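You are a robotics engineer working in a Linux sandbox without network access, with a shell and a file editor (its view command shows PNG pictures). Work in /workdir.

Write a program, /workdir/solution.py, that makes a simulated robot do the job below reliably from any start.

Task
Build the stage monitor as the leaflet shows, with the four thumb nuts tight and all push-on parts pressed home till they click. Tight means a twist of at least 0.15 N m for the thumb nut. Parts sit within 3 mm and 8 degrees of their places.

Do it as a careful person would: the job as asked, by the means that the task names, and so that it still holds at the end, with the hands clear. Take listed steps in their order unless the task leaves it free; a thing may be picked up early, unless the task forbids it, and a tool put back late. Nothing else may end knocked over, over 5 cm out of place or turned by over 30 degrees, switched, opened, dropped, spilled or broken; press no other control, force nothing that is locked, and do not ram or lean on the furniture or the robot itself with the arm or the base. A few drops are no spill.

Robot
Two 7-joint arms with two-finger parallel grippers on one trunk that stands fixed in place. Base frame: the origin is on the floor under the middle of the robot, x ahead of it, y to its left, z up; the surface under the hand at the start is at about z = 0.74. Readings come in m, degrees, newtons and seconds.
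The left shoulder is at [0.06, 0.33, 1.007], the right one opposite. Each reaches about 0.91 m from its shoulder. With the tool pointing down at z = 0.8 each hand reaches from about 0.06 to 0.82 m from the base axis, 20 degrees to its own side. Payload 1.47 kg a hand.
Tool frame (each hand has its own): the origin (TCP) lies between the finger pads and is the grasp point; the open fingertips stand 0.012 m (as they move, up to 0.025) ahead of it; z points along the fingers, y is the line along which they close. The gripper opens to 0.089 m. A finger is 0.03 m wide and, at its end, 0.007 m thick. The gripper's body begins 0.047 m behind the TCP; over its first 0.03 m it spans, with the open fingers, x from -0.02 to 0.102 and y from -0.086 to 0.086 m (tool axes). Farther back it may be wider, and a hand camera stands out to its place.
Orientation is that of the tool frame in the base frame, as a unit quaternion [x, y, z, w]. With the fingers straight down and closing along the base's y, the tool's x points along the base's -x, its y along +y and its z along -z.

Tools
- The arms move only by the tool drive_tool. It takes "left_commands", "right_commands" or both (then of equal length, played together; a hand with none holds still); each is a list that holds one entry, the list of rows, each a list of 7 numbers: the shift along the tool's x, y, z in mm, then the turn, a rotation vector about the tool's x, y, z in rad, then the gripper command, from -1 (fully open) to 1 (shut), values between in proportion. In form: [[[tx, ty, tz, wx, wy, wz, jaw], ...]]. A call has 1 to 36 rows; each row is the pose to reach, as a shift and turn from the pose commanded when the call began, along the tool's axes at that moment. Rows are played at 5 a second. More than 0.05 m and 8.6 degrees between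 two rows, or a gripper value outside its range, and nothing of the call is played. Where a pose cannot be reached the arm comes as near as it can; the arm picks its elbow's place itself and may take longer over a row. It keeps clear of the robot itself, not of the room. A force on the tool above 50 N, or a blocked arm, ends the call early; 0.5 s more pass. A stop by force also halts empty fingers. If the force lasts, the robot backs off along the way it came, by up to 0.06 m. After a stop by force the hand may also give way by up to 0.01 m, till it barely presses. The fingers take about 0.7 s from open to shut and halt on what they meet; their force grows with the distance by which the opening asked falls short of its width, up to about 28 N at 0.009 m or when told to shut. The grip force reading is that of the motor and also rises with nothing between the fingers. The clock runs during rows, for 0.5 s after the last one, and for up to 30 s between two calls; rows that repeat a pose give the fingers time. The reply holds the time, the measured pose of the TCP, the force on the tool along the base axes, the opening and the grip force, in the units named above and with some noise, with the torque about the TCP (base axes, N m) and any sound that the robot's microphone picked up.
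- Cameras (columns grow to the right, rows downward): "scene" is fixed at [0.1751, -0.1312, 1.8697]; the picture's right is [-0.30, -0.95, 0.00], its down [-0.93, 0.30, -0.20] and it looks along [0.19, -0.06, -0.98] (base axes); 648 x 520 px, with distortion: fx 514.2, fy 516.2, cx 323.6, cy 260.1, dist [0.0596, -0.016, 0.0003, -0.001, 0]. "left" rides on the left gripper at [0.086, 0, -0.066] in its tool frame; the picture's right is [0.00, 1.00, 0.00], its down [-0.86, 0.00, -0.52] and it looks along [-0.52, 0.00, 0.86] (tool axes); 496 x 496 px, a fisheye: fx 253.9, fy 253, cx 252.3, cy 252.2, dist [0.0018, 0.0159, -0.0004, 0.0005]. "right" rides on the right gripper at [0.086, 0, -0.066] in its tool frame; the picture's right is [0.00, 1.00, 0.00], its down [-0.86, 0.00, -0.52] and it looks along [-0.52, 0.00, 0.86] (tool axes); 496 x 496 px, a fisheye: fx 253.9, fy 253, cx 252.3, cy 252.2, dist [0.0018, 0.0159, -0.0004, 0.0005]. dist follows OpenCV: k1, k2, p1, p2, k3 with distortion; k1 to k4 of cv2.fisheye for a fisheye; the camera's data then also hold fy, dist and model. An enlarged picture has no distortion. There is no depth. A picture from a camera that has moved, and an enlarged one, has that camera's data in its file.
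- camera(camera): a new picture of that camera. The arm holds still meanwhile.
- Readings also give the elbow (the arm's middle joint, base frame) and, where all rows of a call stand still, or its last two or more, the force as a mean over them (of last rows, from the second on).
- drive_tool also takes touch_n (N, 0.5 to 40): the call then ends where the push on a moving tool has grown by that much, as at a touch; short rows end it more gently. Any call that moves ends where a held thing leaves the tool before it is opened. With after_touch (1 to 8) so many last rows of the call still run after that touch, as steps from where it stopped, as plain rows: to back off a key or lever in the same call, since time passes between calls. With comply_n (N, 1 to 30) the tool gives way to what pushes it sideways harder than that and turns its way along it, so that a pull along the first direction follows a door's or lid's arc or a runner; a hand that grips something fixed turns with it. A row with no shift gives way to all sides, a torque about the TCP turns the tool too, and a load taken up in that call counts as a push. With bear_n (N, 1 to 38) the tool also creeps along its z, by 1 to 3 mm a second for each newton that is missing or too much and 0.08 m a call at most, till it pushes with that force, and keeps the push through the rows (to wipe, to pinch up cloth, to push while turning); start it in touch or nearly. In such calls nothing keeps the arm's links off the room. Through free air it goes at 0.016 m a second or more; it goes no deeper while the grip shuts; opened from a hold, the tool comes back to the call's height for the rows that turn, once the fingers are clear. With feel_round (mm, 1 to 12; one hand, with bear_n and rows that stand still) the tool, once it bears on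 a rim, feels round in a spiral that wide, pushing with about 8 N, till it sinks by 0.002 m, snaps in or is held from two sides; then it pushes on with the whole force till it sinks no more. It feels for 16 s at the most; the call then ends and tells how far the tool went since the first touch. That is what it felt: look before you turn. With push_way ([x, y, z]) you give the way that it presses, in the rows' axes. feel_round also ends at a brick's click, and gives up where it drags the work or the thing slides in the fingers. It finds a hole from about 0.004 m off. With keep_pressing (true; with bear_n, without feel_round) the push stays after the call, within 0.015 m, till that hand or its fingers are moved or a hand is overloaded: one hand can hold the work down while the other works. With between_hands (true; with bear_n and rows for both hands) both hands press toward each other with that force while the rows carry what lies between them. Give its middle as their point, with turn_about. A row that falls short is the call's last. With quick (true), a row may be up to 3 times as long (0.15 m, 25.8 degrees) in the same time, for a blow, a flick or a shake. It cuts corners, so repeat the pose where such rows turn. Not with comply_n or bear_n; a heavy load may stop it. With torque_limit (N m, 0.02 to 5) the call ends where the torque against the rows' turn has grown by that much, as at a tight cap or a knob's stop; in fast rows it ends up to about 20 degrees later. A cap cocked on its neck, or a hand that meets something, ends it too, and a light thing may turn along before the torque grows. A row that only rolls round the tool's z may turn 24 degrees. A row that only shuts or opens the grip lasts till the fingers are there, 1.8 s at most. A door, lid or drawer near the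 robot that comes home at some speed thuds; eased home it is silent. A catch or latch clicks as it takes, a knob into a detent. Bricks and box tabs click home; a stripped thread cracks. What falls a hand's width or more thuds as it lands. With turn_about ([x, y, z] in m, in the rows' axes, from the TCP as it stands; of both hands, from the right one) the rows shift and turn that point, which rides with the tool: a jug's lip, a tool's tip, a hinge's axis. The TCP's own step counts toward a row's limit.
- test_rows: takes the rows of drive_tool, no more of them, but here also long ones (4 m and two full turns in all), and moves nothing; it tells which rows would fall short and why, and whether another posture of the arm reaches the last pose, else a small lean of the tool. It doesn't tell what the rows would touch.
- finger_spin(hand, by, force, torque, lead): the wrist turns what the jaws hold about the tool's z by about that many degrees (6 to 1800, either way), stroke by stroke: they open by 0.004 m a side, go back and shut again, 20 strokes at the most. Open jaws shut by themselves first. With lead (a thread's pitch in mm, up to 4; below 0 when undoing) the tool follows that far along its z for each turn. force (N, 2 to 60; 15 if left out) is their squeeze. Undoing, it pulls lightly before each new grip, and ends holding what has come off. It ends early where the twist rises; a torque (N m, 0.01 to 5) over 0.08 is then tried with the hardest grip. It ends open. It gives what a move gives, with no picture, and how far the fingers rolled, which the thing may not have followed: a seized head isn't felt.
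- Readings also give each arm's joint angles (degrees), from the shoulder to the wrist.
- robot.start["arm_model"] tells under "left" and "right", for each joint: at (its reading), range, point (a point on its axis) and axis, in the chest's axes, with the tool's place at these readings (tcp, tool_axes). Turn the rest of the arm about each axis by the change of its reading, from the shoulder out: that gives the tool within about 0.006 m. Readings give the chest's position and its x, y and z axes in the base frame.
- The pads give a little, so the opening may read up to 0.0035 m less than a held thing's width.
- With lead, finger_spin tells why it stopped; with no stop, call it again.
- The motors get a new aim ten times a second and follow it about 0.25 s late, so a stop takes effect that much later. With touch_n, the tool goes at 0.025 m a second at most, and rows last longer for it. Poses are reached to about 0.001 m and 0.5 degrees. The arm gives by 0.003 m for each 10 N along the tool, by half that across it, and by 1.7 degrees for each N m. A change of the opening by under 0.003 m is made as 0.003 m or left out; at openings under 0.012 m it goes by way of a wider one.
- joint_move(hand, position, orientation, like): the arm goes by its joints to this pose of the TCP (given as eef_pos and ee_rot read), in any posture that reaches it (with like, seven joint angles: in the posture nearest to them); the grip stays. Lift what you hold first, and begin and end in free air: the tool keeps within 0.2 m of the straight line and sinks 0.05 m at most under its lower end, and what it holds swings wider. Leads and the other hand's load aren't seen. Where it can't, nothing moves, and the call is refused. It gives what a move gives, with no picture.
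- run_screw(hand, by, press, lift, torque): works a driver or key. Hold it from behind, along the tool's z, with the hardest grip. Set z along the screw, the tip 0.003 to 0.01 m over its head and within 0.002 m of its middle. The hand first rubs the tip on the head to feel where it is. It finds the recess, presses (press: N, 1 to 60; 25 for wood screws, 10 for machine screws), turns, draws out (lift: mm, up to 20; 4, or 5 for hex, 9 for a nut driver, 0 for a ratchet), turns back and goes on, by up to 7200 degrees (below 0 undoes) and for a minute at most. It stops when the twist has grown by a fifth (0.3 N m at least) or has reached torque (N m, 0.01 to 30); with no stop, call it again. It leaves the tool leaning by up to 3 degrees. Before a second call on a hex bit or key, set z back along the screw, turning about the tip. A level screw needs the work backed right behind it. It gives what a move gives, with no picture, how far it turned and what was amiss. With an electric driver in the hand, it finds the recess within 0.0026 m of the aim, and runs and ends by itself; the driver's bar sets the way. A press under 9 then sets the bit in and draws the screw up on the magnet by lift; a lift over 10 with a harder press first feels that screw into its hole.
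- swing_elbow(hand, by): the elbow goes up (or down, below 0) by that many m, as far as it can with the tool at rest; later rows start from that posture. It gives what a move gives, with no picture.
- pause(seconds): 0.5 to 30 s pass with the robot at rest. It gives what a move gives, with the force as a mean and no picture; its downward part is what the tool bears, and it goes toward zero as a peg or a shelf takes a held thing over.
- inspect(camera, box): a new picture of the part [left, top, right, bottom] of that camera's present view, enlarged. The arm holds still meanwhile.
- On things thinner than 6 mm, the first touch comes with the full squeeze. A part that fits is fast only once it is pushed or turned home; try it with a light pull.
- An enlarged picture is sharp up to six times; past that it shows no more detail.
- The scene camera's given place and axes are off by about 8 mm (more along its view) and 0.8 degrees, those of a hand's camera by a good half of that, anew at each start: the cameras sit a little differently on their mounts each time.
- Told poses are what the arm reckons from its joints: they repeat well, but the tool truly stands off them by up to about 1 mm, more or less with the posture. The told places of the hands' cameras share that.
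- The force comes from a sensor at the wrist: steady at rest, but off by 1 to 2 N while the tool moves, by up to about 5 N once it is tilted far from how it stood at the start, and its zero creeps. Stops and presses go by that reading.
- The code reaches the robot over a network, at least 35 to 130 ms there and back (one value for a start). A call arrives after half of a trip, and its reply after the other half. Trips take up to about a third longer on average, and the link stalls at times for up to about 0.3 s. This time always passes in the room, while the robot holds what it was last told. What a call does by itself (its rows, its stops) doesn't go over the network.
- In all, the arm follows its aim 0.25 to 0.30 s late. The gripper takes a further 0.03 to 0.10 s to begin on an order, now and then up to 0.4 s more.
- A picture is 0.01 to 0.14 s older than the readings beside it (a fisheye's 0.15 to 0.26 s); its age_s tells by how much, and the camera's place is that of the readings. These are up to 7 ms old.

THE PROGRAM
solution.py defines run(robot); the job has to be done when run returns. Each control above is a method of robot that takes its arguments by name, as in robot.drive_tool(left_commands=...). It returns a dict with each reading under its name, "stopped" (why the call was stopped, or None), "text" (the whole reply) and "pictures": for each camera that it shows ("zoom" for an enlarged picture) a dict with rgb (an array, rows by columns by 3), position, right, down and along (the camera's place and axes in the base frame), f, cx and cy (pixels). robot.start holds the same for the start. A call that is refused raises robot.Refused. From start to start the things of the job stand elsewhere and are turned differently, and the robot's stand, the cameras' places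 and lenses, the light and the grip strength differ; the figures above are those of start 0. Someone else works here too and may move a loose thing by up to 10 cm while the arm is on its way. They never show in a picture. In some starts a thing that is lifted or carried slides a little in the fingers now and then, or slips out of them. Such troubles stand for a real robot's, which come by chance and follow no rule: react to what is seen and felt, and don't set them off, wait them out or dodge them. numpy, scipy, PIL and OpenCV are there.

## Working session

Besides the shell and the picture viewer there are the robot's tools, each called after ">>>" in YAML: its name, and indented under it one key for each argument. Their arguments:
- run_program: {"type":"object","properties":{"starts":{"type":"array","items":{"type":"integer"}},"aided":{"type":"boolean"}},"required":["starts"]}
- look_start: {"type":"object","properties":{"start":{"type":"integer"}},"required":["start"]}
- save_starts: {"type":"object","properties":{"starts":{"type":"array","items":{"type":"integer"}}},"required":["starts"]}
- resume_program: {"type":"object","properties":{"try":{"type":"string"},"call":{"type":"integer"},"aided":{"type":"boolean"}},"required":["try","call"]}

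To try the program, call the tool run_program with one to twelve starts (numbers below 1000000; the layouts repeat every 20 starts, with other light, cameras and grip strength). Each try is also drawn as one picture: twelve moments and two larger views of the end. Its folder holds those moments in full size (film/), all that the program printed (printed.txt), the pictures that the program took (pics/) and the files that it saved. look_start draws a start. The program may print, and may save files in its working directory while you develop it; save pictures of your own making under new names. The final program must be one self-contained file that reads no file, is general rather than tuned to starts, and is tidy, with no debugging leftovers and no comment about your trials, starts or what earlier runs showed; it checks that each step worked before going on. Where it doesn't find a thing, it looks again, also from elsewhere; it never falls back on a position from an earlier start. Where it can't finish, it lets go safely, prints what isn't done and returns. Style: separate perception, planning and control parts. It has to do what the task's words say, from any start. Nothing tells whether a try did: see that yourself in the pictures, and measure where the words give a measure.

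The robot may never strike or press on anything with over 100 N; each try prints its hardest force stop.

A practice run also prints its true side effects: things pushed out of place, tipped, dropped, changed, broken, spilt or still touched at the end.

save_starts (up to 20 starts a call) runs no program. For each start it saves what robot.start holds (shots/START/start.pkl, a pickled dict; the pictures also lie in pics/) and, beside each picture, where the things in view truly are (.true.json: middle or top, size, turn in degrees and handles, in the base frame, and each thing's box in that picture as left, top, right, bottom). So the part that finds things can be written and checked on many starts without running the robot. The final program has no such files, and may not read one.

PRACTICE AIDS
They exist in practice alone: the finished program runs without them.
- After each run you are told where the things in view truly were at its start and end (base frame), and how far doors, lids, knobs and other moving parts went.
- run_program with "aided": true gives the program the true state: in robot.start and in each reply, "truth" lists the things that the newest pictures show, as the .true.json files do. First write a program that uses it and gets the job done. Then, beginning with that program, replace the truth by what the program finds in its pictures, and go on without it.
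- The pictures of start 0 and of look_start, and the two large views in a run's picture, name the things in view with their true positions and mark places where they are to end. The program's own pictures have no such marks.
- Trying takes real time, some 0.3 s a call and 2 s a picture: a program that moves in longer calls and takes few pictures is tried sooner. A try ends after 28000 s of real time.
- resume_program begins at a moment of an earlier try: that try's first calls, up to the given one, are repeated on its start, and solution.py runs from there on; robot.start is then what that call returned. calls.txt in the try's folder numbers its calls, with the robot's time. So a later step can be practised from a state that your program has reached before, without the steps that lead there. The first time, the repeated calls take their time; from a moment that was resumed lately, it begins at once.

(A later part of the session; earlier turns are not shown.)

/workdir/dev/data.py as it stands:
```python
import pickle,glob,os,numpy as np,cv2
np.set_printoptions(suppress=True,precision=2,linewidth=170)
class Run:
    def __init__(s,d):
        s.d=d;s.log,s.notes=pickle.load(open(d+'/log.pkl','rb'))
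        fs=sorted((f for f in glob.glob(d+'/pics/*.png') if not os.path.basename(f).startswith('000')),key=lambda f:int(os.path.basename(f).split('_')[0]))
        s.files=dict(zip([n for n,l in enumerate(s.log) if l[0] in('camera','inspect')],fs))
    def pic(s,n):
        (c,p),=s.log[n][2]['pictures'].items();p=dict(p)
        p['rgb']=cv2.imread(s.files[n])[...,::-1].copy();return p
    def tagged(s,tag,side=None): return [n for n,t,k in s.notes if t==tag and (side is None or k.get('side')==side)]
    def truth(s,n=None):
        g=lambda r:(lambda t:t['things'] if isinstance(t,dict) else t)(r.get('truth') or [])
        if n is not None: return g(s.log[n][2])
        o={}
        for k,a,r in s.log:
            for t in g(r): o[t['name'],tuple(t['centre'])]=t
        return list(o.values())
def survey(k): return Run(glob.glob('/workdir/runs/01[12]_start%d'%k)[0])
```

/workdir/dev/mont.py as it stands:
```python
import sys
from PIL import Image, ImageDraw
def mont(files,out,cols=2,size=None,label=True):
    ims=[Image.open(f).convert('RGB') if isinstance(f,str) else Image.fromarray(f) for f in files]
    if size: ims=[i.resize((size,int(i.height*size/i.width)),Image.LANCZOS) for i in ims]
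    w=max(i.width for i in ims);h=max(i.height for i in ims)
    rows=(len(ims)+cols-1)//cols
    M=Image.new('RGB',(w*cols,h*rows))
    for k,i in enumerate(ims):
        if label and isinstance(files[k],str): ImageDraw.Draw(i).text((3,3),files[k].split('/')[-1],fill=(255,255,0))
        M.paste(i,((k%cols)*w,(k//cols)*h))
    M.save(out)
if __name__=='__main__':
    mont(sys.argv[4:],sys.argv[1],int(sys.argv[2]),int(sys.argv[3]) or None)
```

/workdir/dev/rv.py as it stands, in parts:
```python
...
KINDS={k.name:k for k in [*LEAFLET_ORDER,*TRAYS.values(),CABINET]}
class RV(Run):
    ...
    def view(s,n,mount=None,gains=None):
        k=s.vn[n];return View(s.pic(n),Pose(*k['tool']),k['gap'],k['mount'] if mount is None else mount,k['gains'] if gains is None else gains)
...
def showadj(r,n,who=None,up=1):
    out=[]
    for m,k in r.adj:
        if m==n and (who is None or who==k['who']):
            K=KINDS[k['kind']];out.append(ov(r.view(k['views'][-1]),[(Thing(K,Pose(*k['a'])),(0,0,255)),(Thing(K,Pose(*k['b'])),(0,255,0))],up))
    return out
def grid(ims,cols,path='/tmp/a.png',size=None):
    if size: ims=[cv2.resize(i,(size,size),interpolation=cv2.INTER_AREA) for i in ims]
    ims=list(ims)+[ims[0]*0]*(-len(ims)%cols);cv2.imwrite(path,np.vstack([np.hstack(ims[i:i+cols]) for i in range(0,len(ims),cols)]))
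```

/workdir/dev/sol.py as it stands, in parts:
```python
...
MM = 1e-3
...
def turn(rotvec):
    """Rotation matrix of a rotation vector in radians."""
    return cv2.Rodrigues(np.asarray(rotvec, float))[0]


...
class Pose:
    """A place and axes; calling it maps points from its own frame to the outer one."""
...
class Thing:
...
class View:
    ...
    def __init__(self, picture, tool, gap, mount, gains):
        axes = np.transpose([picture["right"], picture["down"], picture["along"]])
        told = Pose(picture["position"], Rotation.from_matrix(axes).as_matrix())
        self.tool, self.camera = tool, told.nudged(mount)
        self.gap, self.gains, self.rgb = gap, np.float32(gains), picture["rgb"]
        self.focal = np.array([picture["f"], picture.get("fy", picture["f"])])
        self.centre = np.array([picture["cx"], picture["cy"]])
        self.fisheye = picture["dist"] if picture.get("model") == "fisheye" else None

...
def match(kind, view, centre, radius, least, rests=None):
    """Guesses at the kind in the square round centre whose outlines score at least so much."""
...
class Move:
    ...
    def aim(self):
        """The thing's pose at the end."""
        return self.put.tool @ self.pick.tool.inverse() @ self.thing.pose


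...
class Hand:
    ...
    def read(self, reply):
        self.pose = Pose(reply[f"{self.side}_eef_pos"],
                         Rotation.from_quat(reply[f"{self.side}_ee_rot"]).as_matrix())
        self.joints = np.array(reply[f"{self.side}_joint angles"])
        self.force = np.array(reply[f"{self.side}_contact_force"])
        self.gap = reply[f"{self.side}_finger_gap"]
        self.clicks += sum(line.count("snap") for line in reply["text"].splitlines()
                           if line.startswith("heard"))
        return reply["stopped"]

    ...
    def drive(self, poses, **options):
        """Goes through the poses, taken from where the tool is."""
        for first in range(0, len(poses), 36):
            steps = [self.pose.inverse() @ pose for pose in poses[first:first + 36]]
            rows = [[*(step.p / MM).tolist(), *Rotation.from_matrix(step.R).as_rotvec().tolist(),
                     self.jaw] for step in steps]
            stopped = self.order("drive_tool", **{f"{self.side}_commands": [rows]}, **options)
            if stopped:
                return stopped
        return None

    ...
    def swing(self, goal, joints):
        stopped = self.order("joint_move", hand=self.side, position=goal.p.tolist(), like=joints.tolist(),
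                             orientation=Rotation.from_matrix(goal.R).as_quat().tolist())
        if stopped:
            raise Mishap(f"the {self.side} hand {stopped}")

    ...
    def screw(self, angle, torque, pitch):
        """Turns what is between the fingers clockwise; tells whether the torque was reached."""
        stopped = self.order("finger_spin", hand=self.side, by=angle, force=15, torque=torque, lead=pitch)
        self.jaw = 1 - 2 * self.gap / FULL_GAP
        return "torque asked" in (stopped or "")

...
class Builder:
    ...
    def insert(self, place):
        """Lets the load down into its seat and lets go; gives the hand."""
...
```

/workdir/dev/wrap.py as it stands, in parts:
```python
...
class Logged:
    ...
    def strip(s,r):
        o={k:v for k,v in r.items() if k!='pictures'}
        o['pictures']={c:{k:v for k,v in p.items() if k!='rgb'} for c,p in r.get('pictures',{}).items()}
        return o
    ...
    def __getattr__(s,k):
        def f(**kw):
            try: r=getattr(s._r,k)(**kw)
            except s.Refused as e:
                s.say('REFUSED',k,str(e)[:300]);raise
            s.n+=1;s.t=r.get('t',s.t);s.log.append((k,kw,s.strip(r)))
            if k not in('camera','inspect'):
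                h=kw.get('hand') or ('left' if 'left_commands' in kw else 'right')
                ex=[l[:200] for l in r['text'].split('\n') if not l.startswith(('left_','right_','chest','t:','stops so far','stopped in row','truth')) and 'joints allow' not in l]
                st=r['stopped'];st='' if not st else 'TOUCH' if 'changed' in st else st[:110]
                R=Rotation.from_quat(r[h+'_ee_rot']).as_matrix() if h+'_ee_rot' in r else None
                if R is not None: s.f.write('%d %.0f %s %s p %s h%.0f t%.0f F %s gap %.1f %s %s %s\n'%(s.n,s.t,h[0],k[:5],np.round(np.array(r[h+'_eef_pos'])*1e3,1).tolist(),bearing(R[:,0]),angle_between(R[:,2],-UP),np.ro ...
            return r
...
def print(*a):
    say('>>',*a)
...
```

View /tmp/a.png

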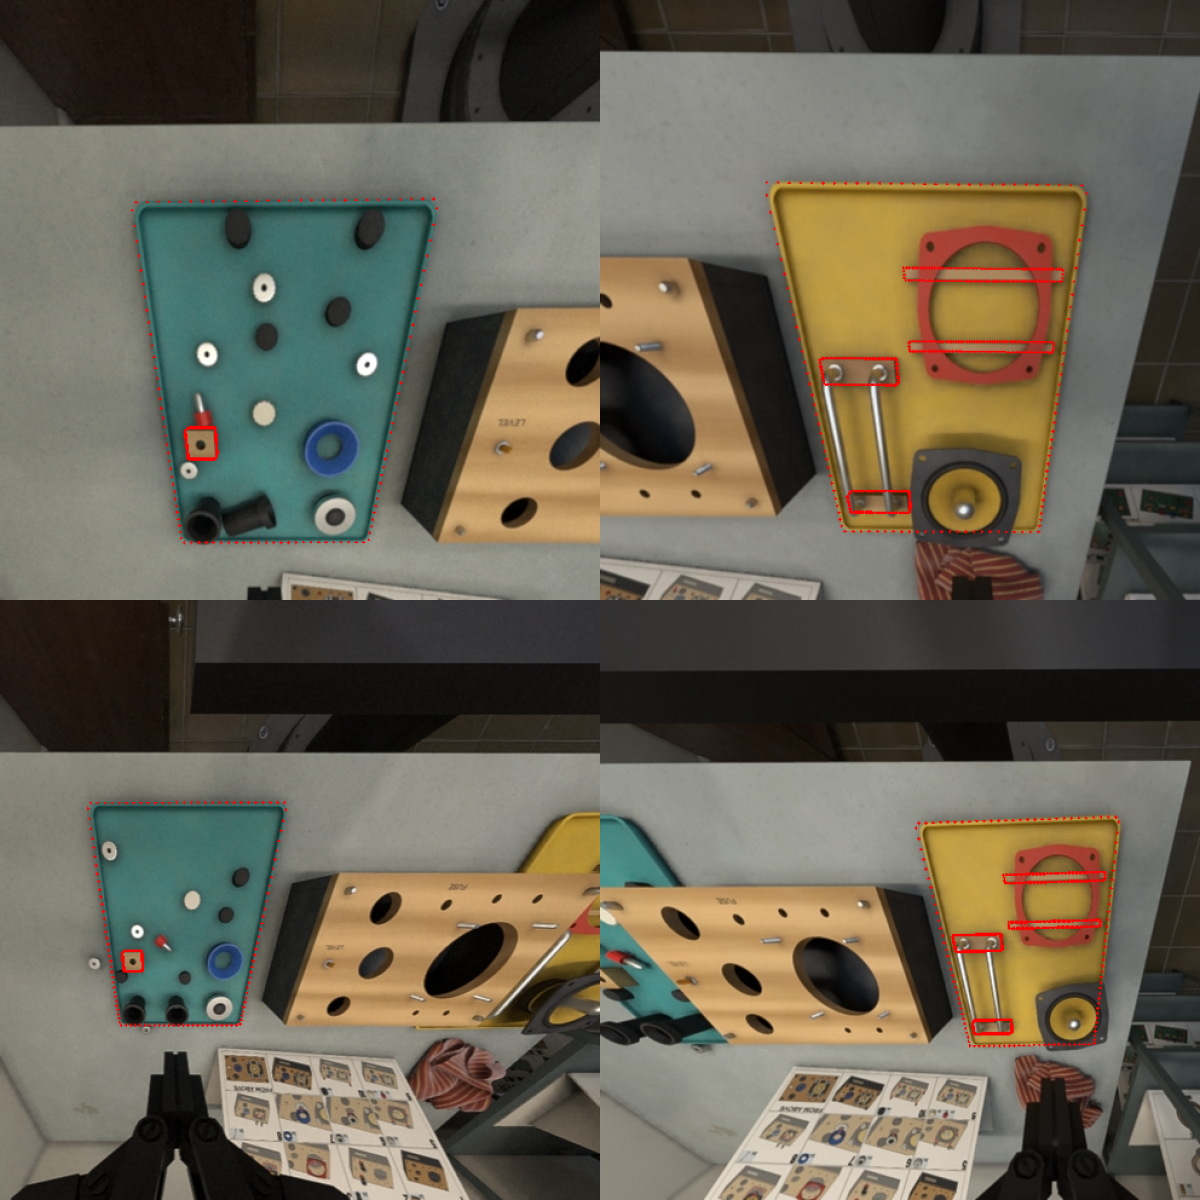

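```bash
cd /workdir; for k in 016_start0 016_start1 016_start2 016_start4 016_start5 016_start6 016_start7 016_start8 016_start9 016_start10; do echo "== $k"; awk '/==== gasket/,/==== woofer/' runs/$k/log.txt | grep -E 'PICK|feel 4|round short|IN |inspect|sight_load' | sed 's/# *//; s/at \[.*//; s/sight_load gasket/L/; s/PICK l .*gap/P /' | tr '\n' '|' | cut -c1-520; echo; done; grep -h -A1 'round short' runs/016_*/log.txt | grep -v '^--' | paste - - | grep -v gasket | awk '{$1="";print}' | cut -c1-110 | sort -k9 | head -60
```

```text
== 016_start0
P 21 h1/-90 t0/0 lift1.9|L [185] s0.77 [-0.2 -0.2 -0.0] [-0.1 0.0 0.2] |feel 4 short 1.5 side [0.0 -0.5] |IN gasket 0 1.9|inspect gasket [192] s0.77 [0.6 -0.6 0.6] [0.1 -0.1 0.1] |

== 016_start1
P 21 h-0/0 t0/0 lift1.9|L [162] s0.65 [-0.1 0.3 -0.1] [0.1 0.3 -0.5] |feel 4 short 16.8 side [0.6 0.1] T|L [169] s0.60 [0.2 -0.0 0.0] [0.3 -0.2 0.1] |feel 4 short 15.3 side [-0.0 0.6] T|round short [-0.24930252  0.11998453  1.87418864]|IN gasket 1 1.9|inspect gasket [177] s0.82 [-0.0 -0.7 0.6] [-0.1 0.0 -0.1] |

== 016_start2
P 21 h1/-90 t0/0 lift1.9|L [210] s0.77 [0.7 -0.3 0.1] [-0.7 0.2 0.1] |feel 4 short 17.7 side [0.3 -0.6] T|L [217] s0.81 [0.1 -0.1 -0.0] [0.2 0.1 0.1] |feel 4 short 17.6 side [0.2 0.0] T|round short [-0.46735841  3.02778098  0.96066223]|IN gasket 1 1.0|inspect gasket [225] s0.86 [-0.7 2.2 0.4] [0.1 -0.1 -0.8] |

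== 016_start4
P 21 h-0/0 t0/0 lift1.9|L [165] s0.72 [-0.1 0.2 -0.0] [0.2 0.6 -0.0] |feel 4 short 17.4 side [0.1 -0.5] T|L [172] s0.75 [-0.2 0.2 -0.0] [-0.1 -0.1 -0.1] |feel 4 short 16.6 side [0.2 -0.7] T|round short [-1.44523268  2.82075492  1.07703318]|IN gasket 1 1.1|inspect gasket [180] s0.82 [-1.0 2.2 0.4] [-0.1 0.2 0.1] |

== 016_start5
P 21 h-1/-0 t0/0 lift1.9|L [163] s0.78 [-0.1 0.1 0.0] [0.2 0.2 -0.2] |feel 4 short 1.3 side [0.2 -0.3] |IN gasket 0 1.7|inspect gasket [170] s0.86 [-0.0 -0.6 0.7] [-0.1 0.1 -0.1] |

== 016_start6
P 21 h-2/0 t0/0 lift1.9|L [187] s0.57 [0.5 0.4 -0.1] [0.1 0.3 -1.0] |feel 4 short 2.5 side [0.9 -0.0] T|IN gasket 0 2.9|inspect gasket [194] s0.78 [0.6 -0.6 0.9] [-0.2 0.2 -0.1] |

== 016_start7
P 21 h-5/-90 t12/12 lift2.6|L [219] s0.61 [1.4 0.0 0.2] [-0.7 -0.5 0.7] |feel 4 short 13.2 side [-0.3 -0.5] T|L [226] s0.52 [0.3 0.1 0.1] [0.0 -1.3 0.3] |feel 4 short 8.2 side [-0.3 -0.5] T|round short [-3.06137477  1.65348655  1.75019129]|IN gasket 1 1.8|inspect gasket [234] s0.92 [-2.1 3.0 0.9] [0.1 -0.2 0.3] |

== 016_start8
P 21 h-179/180 t1/0 lift1.9|L [191] s0.77 [0.0 0.4 0.0] [0.0 -0.1 -0.1] |feel 4 short 1.1 side [0.0 0.2] |IN gasket 0 1.5|inspect gasket [198] s0.79 [0.2 0.3 0.7] [0.2 0.0 0.1] |

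== 016_start9
P 21 h-4/0 t0/0 lift1.9|L [160] s0.68 [-0.0 0.3 -0.1] [0.1 0.7 -0.4] |feel 4 short 17.1 side [-0.7 0.2] T|L [167] s0.68 [-0.2 0.3 -0.0] [0.1 0.0 -0.1] |feel 4 short 1.5 side [0.4 -0.2] |IN gasket 1 1.9|inspect gasket [174] s0.85 [0.4 -0.3 0.6] [-0.1 0.1 0.3] |

== 016_start10
P 21 h-0/0 t0/0 lift1.9|L [178] s0.72 [0.2 0.4 -0.0] [0.3 0.9 -0.0] |feel 4 short 2.1 side [-0.1 -0.2] |IN gasket 0 2.5|inspect gasket [185] s0.89 [-0.0 -0.5 0.7] [-0.1 -0.0 0.0] |

 round short [-1.13937094 -1.6300978 0.48905349] # IN tweeter 0 0.5
 round short [-0.87788319 6.40061045 5.67981362] # IN bumper 0 5.7
 round short [-2.77148718 -0.55618433 6.21703627] # IN fuse 0 6.2
 round short [ 0.77550663 -0.1092728 3.8062957 ] # IN thumb nut 0 3.8
 round short [-1.05718159 -2.08685045 0.09235661] # IN guard bar 0 0.1
 round short [-1.33638704 -2.84106772 0.61079401] # IN guard bar 0 0.6
 round short [-1.05069387 -0.50784321 0.72925937] # IN guard bar 0 0.7
 round short [-2.78586361 0.42624824 1.94454061] # IN guard bar 0 1.9
 round short [0.45099223 0.3589618 1.94430781] # IN guard bar 0 1.9
 round short [ 0.0386677 -6.6826341 0.93691091] # IN bumper 0 0.9
 round short [ 0.45478449 -4.69240574 1.34086611] # IN bumper 0 1.3
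 round short [ 0.77983014 -4.65312375 1.25531367] # IN bumper 0 1.3
 round short [-1.66716284 2.81231041 13.51579553] 402 1166 l drive p [454.5, -216.0, 901.3] h-180 t0 F [-2, 2,
 round short [-0.1295398 4.96476661 9.82771808] 410 1189 l drive p [455.1, -215.5, 897.9] h180 t0 F [-1, 6, 1]
 round short [2.23685609e+00 2.21032572e-02 4.71583757e+01] 157 253 r drive p [498.8, -237.4, 914.6] h0 t1 F [
 round short [-0.77203684 -0.53269926 9.27881383] 324 669 r drive p [584.9, -97.6, 891.6] h44 t0 F [0, 0, 0] g
 round short [2.20125259 0.02505454 9.22076055] 277 569 r drive p [585.6, -100.0, 885.1] h-30 t1 F [0, 0, 0] g
 round short [ 0.66797286 8.84634921 11.70171325] 434 1246 l drive p [454.7, -215.4, 900.4] h180 t0 F [-2, 6, 
 round short [ 2.25506418 6.29407432 12.60965535] 426 1230 l drive p [455.2, -216.1, 902.2] h-180 t1 F [0, 4, 
 round short [ 0.54301759 2.3213636 13.05477472] 418 1213 l drive p [455.7, -215.6, 901.5] h-180 t1 F [3, 0, 3
 round short [ 0.13151885 -3.78060372 1.42569703] # IN level knob 0 1.4
 round short [-2.46265756 -1.54925562 2.33055269] # IN thumb nut 0 2.3
 round short [-0.26990655 -5.16848372 3.49402293] # IN thumb nut 0 3.5
 round short [-0.05053292 3.7592374 3.74835252] # IN thumb nut 0 3.7
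 round short [-0.30215817 -0.55621601 3.97354426] # IN thumb nut 0 4.0
 round short [-1.29318993 -2.23656642 3.97092686] # IN thumb nut 0 4.0
 round short [-4.50377364 -0.61018252 4.05889203] # IN thumb nut 0 4.1
 round short [-0.2209565 0.17157941 4.19335135] # IN thumb nut 0 4.2
 round short [-1.33050649 0.25029185 4.35706012] # IN thumb nut 0 4.4
 round short [-5.4292632 -1.61711539 4.35172965] # IN thumb nut 0 4.4
 round short [0.87455177 7.17378802 4.57487565] # IN thumb nut 0 4.6
 round short [-0.33824482 -2.05021973 4.70761263] # IN thumb nut 0 4.7
 round short [-0.7601644 -0.5920572 4.81039475] # IN thumb nut 0 4.8
 round short [-3.43198348 0.61805532 4.79691401] # IN thumb nut 0 4.8
 round short [-1.79597767 -1.51773081 4.86982159] # IN thumb nut 0 4.9
 round short [-0.8211196 -0.95502627 5.00194905] # IN thumb nut 0 5.0
 round short [-1.2945302 -0.54187725 5.21730496] # IN thumb nut 0 5.2
 round short [ 4.42154833 -6.19348018 2.17829651] # IN thumb nut 0 2.2
 round short [-8.96386971 -2.55742687 3.6034113 ] # IN thumb nut 0 3.6
 round short [ 0.43655767 -3.64579705 4.14651748] # IN thumb nut 0 4.1
 round short [-3.79496918 -1.63596434 4.1058363 ] # IN thumb nut 0 4.1
 round short [ 1.27761865 -0.88361773 4.55946231] # IN thumb nut 0 4.6
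 round short [ 2.69614958 -3.2320064 -0.55776641] # IN thumb nut 1 -0.6
 round short [-2.75235668 2.99556881 -0.52458001] # IN port tube 0 -0.5
 round short [-4.61504808 -1.75846057 2.02962764] # IN port tube 0 2.0
 round short [-0.80506207 0.25961187 6.17923986] # IN port tube 0 6.2
 round short [ 4.47881227 7.53991264 -0.70753374] # IN woofer 0 -0.7
 round short [ 1.70380239 3.71487722 -1.18228688] # IN woofer 0 -1.2
```

```bash
cd /workdir; python3 - <<'E'
import re,glob
for f in sorted(glob.glob('runs/01[56]*/log.txt')):
    for l in open(f):
        m=re.match(r'# sight_load (.*) \[(\d+)\] s([\d.]+) \[(.*?)\] \[(.*?)\]',l)
        if m:
            d=list(map(float,m[4].split()));a=list(map(float,m[5].split()));s=float(m[3])
            if max(map(abs,d))>1.6 or max(map(abs,a))>2.5 or s<.6: print(f[5:-8],l[13:90].strip())
E
cd dev; cat > /tmp/t.py <<'E'
import sys;sys.path.insert(0,'/workdir/dev')
from rv import *
ims=[]
for d in ['016_start%d'%k for k in (0,1,2,4,5,6,7,8,9,10)]:
    r=RV(d)
    for n,k in r.adj:
        if k['who']=='sight_load' and k['support']<.58 and k['kind'] not in ('gasket','tweeter'): ims+=showadj(r,n,'sight_load')
print(len(ims));grid(ims[:8],4,size=370)
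E
python3 /tmp/t.py
```

```text
015_start3 port tube [99] s0.50 [0.4 0.2 0.1] [0.3 0.8 0.0] at [430.0 -287.0 875.6] t1
016_start1 tweeter [455] s0.14 [-0.2 -0.0 -0.0] [-0.0 0.2 0.0] at [538.6 -265.1 860.3] t
016_start10 thumb nut [223] s0.92 [-2.3 -0.0 -0.2] [-0.0 -0.5 0.0] at [443.7 -189.2 869.1
016_start2 guard bar [457] s0.51 [1.4 0.6 0.1] [-5.4 -1.3 -0.3] at [400.9 -0.9 955.2] t5
016_start4 level knob [477] s0.56 [-0.3 0.0 0.0] [0.0 0.5 -0.0] at [439.3 -380.6 867.8]
016_start6 gasket [187] s0.57 [0.5 0.4 -0.1] [0.1 0.3 -1.0] at [540.3 -192.9 868.5] t1
016_start6 guard bar [464] s0.53 [-0.3 0.3 0.0] [0.7 0.3 -0.1] at [398.1 -1.6 952.6] t49
016_start7 gasket [226] s0.52 [0.3 0.1 0.1] [0.0 -1.3 0.3] at [539.7 -244.2 866.8] t1
016_start8 port tube [123] s0.65 [-0.2 -0.1 0.0] [0.0 2.9 -0.1] at [380.5 -235.3 875.4]
016_start9 thumb nut [328] s0.55 [0.1 -0.0 -0.0] [0.0 -0.0 0.0] at [585.1 -98.8 868.7] t
4
```

View /tmp/a.png

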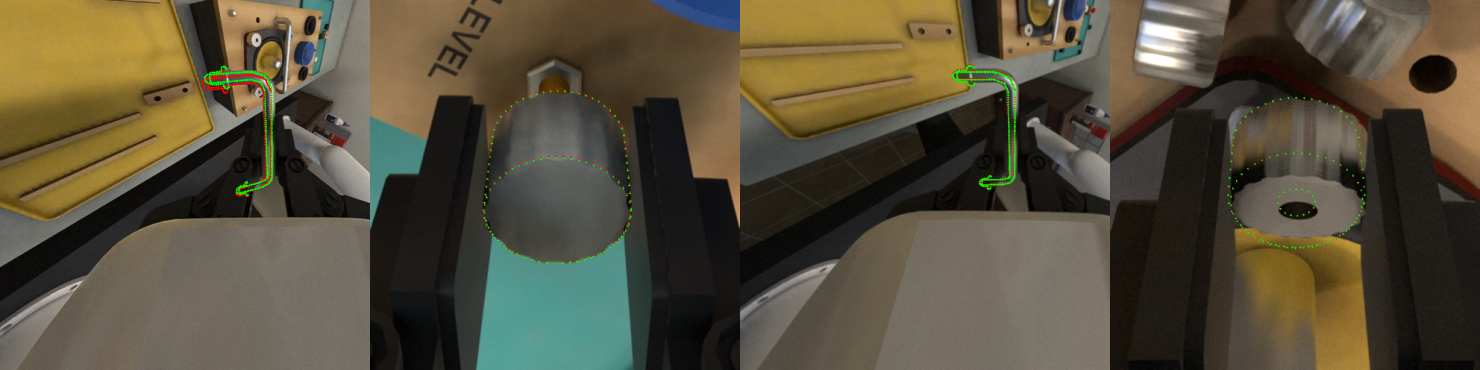

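```bash
cd /workdir/dev; cat > /tmp/t.py <<'E'
import sys;sys.path.insert(0,'/workdir/dev')
from rv import *
for d in ['015_start3','015_start5']+['016_start%d'%k for k in (0,1,2,4,5,6,7,8,9,10)]:
    r=RV(d);o=[]
    for n,k in r.adj:
        if k['who']=='sight_load':
            K=KINDS[k['kind']];a=Thing(K,Pose(*k['a']));b=Thing(K,Pose(*k['b']));tool=r.view(n).tool if 0 else Pose(*r.vn[n]['tool'])
            ts=[t for t in r.truth(n) if np.linalg.norm(np.array(t['centre'])-b.middle)<.012 and K.name.split()[-1] in t['name']]
            if ts:
                c=np.array(ts[0]['centre']);o.append((K.name,n,(c-a.middle)*1e3@tool.R,(c-b.middle)*1e3@tool.R,ts[0]['tilt'],a.tilt))
    base={'port tube':0,'gasket':0,'woofer':-1,'thumb nut':0,'tweeter':-2.6,'horn':0,'guard bar':0,'bumper':-1.3}
    for name,n,ea,eb,t,ta in o:
        ea=ea-[0,0,base.get(name,0)]
        if abs(ea).max()>1.9 or abs(t-ta)>3: print(d,name,n,ea.round(1),eb.round(1),t,round(ta))
    print(d,len(o))
E
python3 /tmp/t.py
```

```text
015_start3 9
015_start5 3
016_start0 13
016_start1 9
016_start2 woofer 240 [-0.4  0.1  2. ] [-0.5 -0.1  0.6] 0 0
016_start2 guard bar 457 [-0.5 -0.9  4.2] [-1.8 -1.6  3. ] 47 62
016_start2 guard bar 476 [ 2.2 -0.4  2.4] [ 2.4 -0.9  2. ] 2 0
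016_start2 14
016_start4 17
016_start5 guard bar 406 [ 2.   0.2 -0. ] [1.9 0.1 0.1] 1 0
016_start5 16
016_start6 guard bar 483 [ 1.  -0.4  2.1] [-0.  -0.4  1.7] 2 0
016_start6 13
016_start7 gasket 219 [ 0.2 -1.5  1.6] [-1.7 -1.4  0.8] 7 1
016_start7 gasket 226 [-2.2 -1.2  2. ] [-2.8 -1.3  2.2] 8 0
016_start7 13
016_start8 port tube 161 [ 1.2  0.9 -2.2] [-0.5  0.7 -2.2] 2 0
016_start8 woofer 213 [-2.  -0.4  1.1] [-1.8 -0.8 -0.4] 1 0
016_start8 12
016_start9 thumb nut 328 [ 2.   0.8 -0.3] [ 1.9  0.8 -0.3] 17 0
016_start9 11
016_start10 thumb nut 223 [ 0.3  0.1 -2.1] [ 2.6  0.1 -1.9] 0 0
016_start10 guard bar 419 [-0.3 -0.1  2. ] [ 0.5 -0.4  1.4] 2 0
016_start10 12
```

```bash
cd /workdir/dev; cat > /tmp/t.py <<'E'
import sys;sys.path.insert(0,'/workdir/dev')
from rv import *
from collections import Counter
import re
E=[];C=Counter()
for d in ['016_start%d'%k for k in (0,1,2,4,5,6,7,8,9,10)]:
    r=RV(d);aim={};meas={}
    for n,(name,kw,rep) in enumerate(r.log):
        if name in('camera','inspect'): continue
        if rep.get('stopped'): C[name+': '+re.sub(r'[-\d.]+','#',rep['stopped'])[:230]]+=1
        if 'out of reach' in rep['text']: C['oor']+=1
        now={h:Pose(rep[h+'_eef_pos'],Rotation.from_quat(rep[h+'_ee_rot']).as_matrix()) for h in('left','right')}
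        if name=='joint_move': aim[kw['hand']]=None if rep['stopped'] else Pose(kw['position'],Rotation.from_quat(kw['orientation']).as_matrix())
        elif name=='drive_tool':
            h='left' if 'left_commands' in kw else 'right';row=np.array(kw[h+'_commands'][0][-1]);st=Pose(row[:3]*MM,turn(row[3:6]))
            if rep['stopped']: aim[h]=now[h] if 'bear_n' not in kw else None
            elif 'bear_n' in kw: aim[h]=None
            elif aim.get(h):
                aim[h]=aim[h]@st;goal=meas[h]@st
                if np.linalg.norm(row[:3])>2 and abs(np.array(rep[h+'_contact_force'])).max()<6:
                    E.append([np.linalg.norm(row[:3]),'touch_n' in kw,np.linalg.norm((now[h].p-aim[h].p)[:2])*1e3,np.linalg.norm((now[h].p-goal.p)[:2])*1e3,
                      np.degrees(Rotation.from_matrix(now[h].R.T@aim[h].R).magnitude()),np.degrees(Rotation.from_matrix(now[h].R.T@goal.R).magnitude())])
        elif name=='finger_spin': aim[kw['hand']]=None
        meas=now
E=np.array(E)
for lo,hi in((2,10),(10,40),(40,1000)):
  for t in(0,1):
    m=(E[:,0]>lo)&(E[:,0]<=hi)&(E[:,1]==t)
    if m.any(): print(lo,hi,t,m.sum(),'median',np.median(E[m,2:],0),'p90',np.percentile(E[m,2:],90,0))
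for k,v in C.most_common(): print(v,k)
E
python3 /tmp/t.py
```

```text
2 10 0 180 median [0.49 0.6  0.26 0.28] p90 [1.01 1.03 0.43 0.47]
10 40 0 58 median [0.36 0.41 0.17 0.1 ] p90 [0.82 0.9  0.37 0.3 ]
10 40 1 146 median [0.38 0.39 0.27 0.26] p90 [0.62 0.78 0.4  0.44]
40 1000 0 383 median [0.38 0.66 0.22 0.25] p90 [0.72 1.38 0.36 0.5 ]
40 1000 1 13 median [0.51 0.38 0.27 0.25] p90 [0.73 0.75 0.37 0.45]
225 drive_tool: stopped in row # (right hand): the force on the tool changed by as much as was asked; the commanded pose now lies on the row's line, as far along as the tool got
50 drive_tool: stopped in row # (left hand): the force on the tool changed by as much as was asked; the commanded pose now lies on the row's line, as far along as the tool got
37 finger_spin: the twist at the wrist rose to the torque asked for
33 drive_tool: stopped in row # (right hand): it sank and bears again, or is held from two sides; the commanded pose is now the measured one
9 finger_spin: the jaws are shut, and hold nothing
7 drive_tool: stopped in row # (left hand): it sank and bears again, or is held from two sides; the commanded pose is now the measured one
4 joint_move: stopped (left hand): the arm was blocked (forearm on something outside); the commanded pose is now the measured one
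4 drive_tool: stopped in row # (left hand): the force on the tool passed its limit at # N (the readings are from after the stop); the commanded pose is now the measured one
3 drive_tool: stopped in row # (right hand): the held thing left the tool; the commanded pose is now the measured one
3 finger_spin: the grip shut on nothing
2 joint_move: stopped (left hand): the arm was blocked; the commanded pose is now the measured one
2 oor
1 drive_tool: stopped in row # (left hand): the arm was blocked; the commanded pose is now the measured one
```

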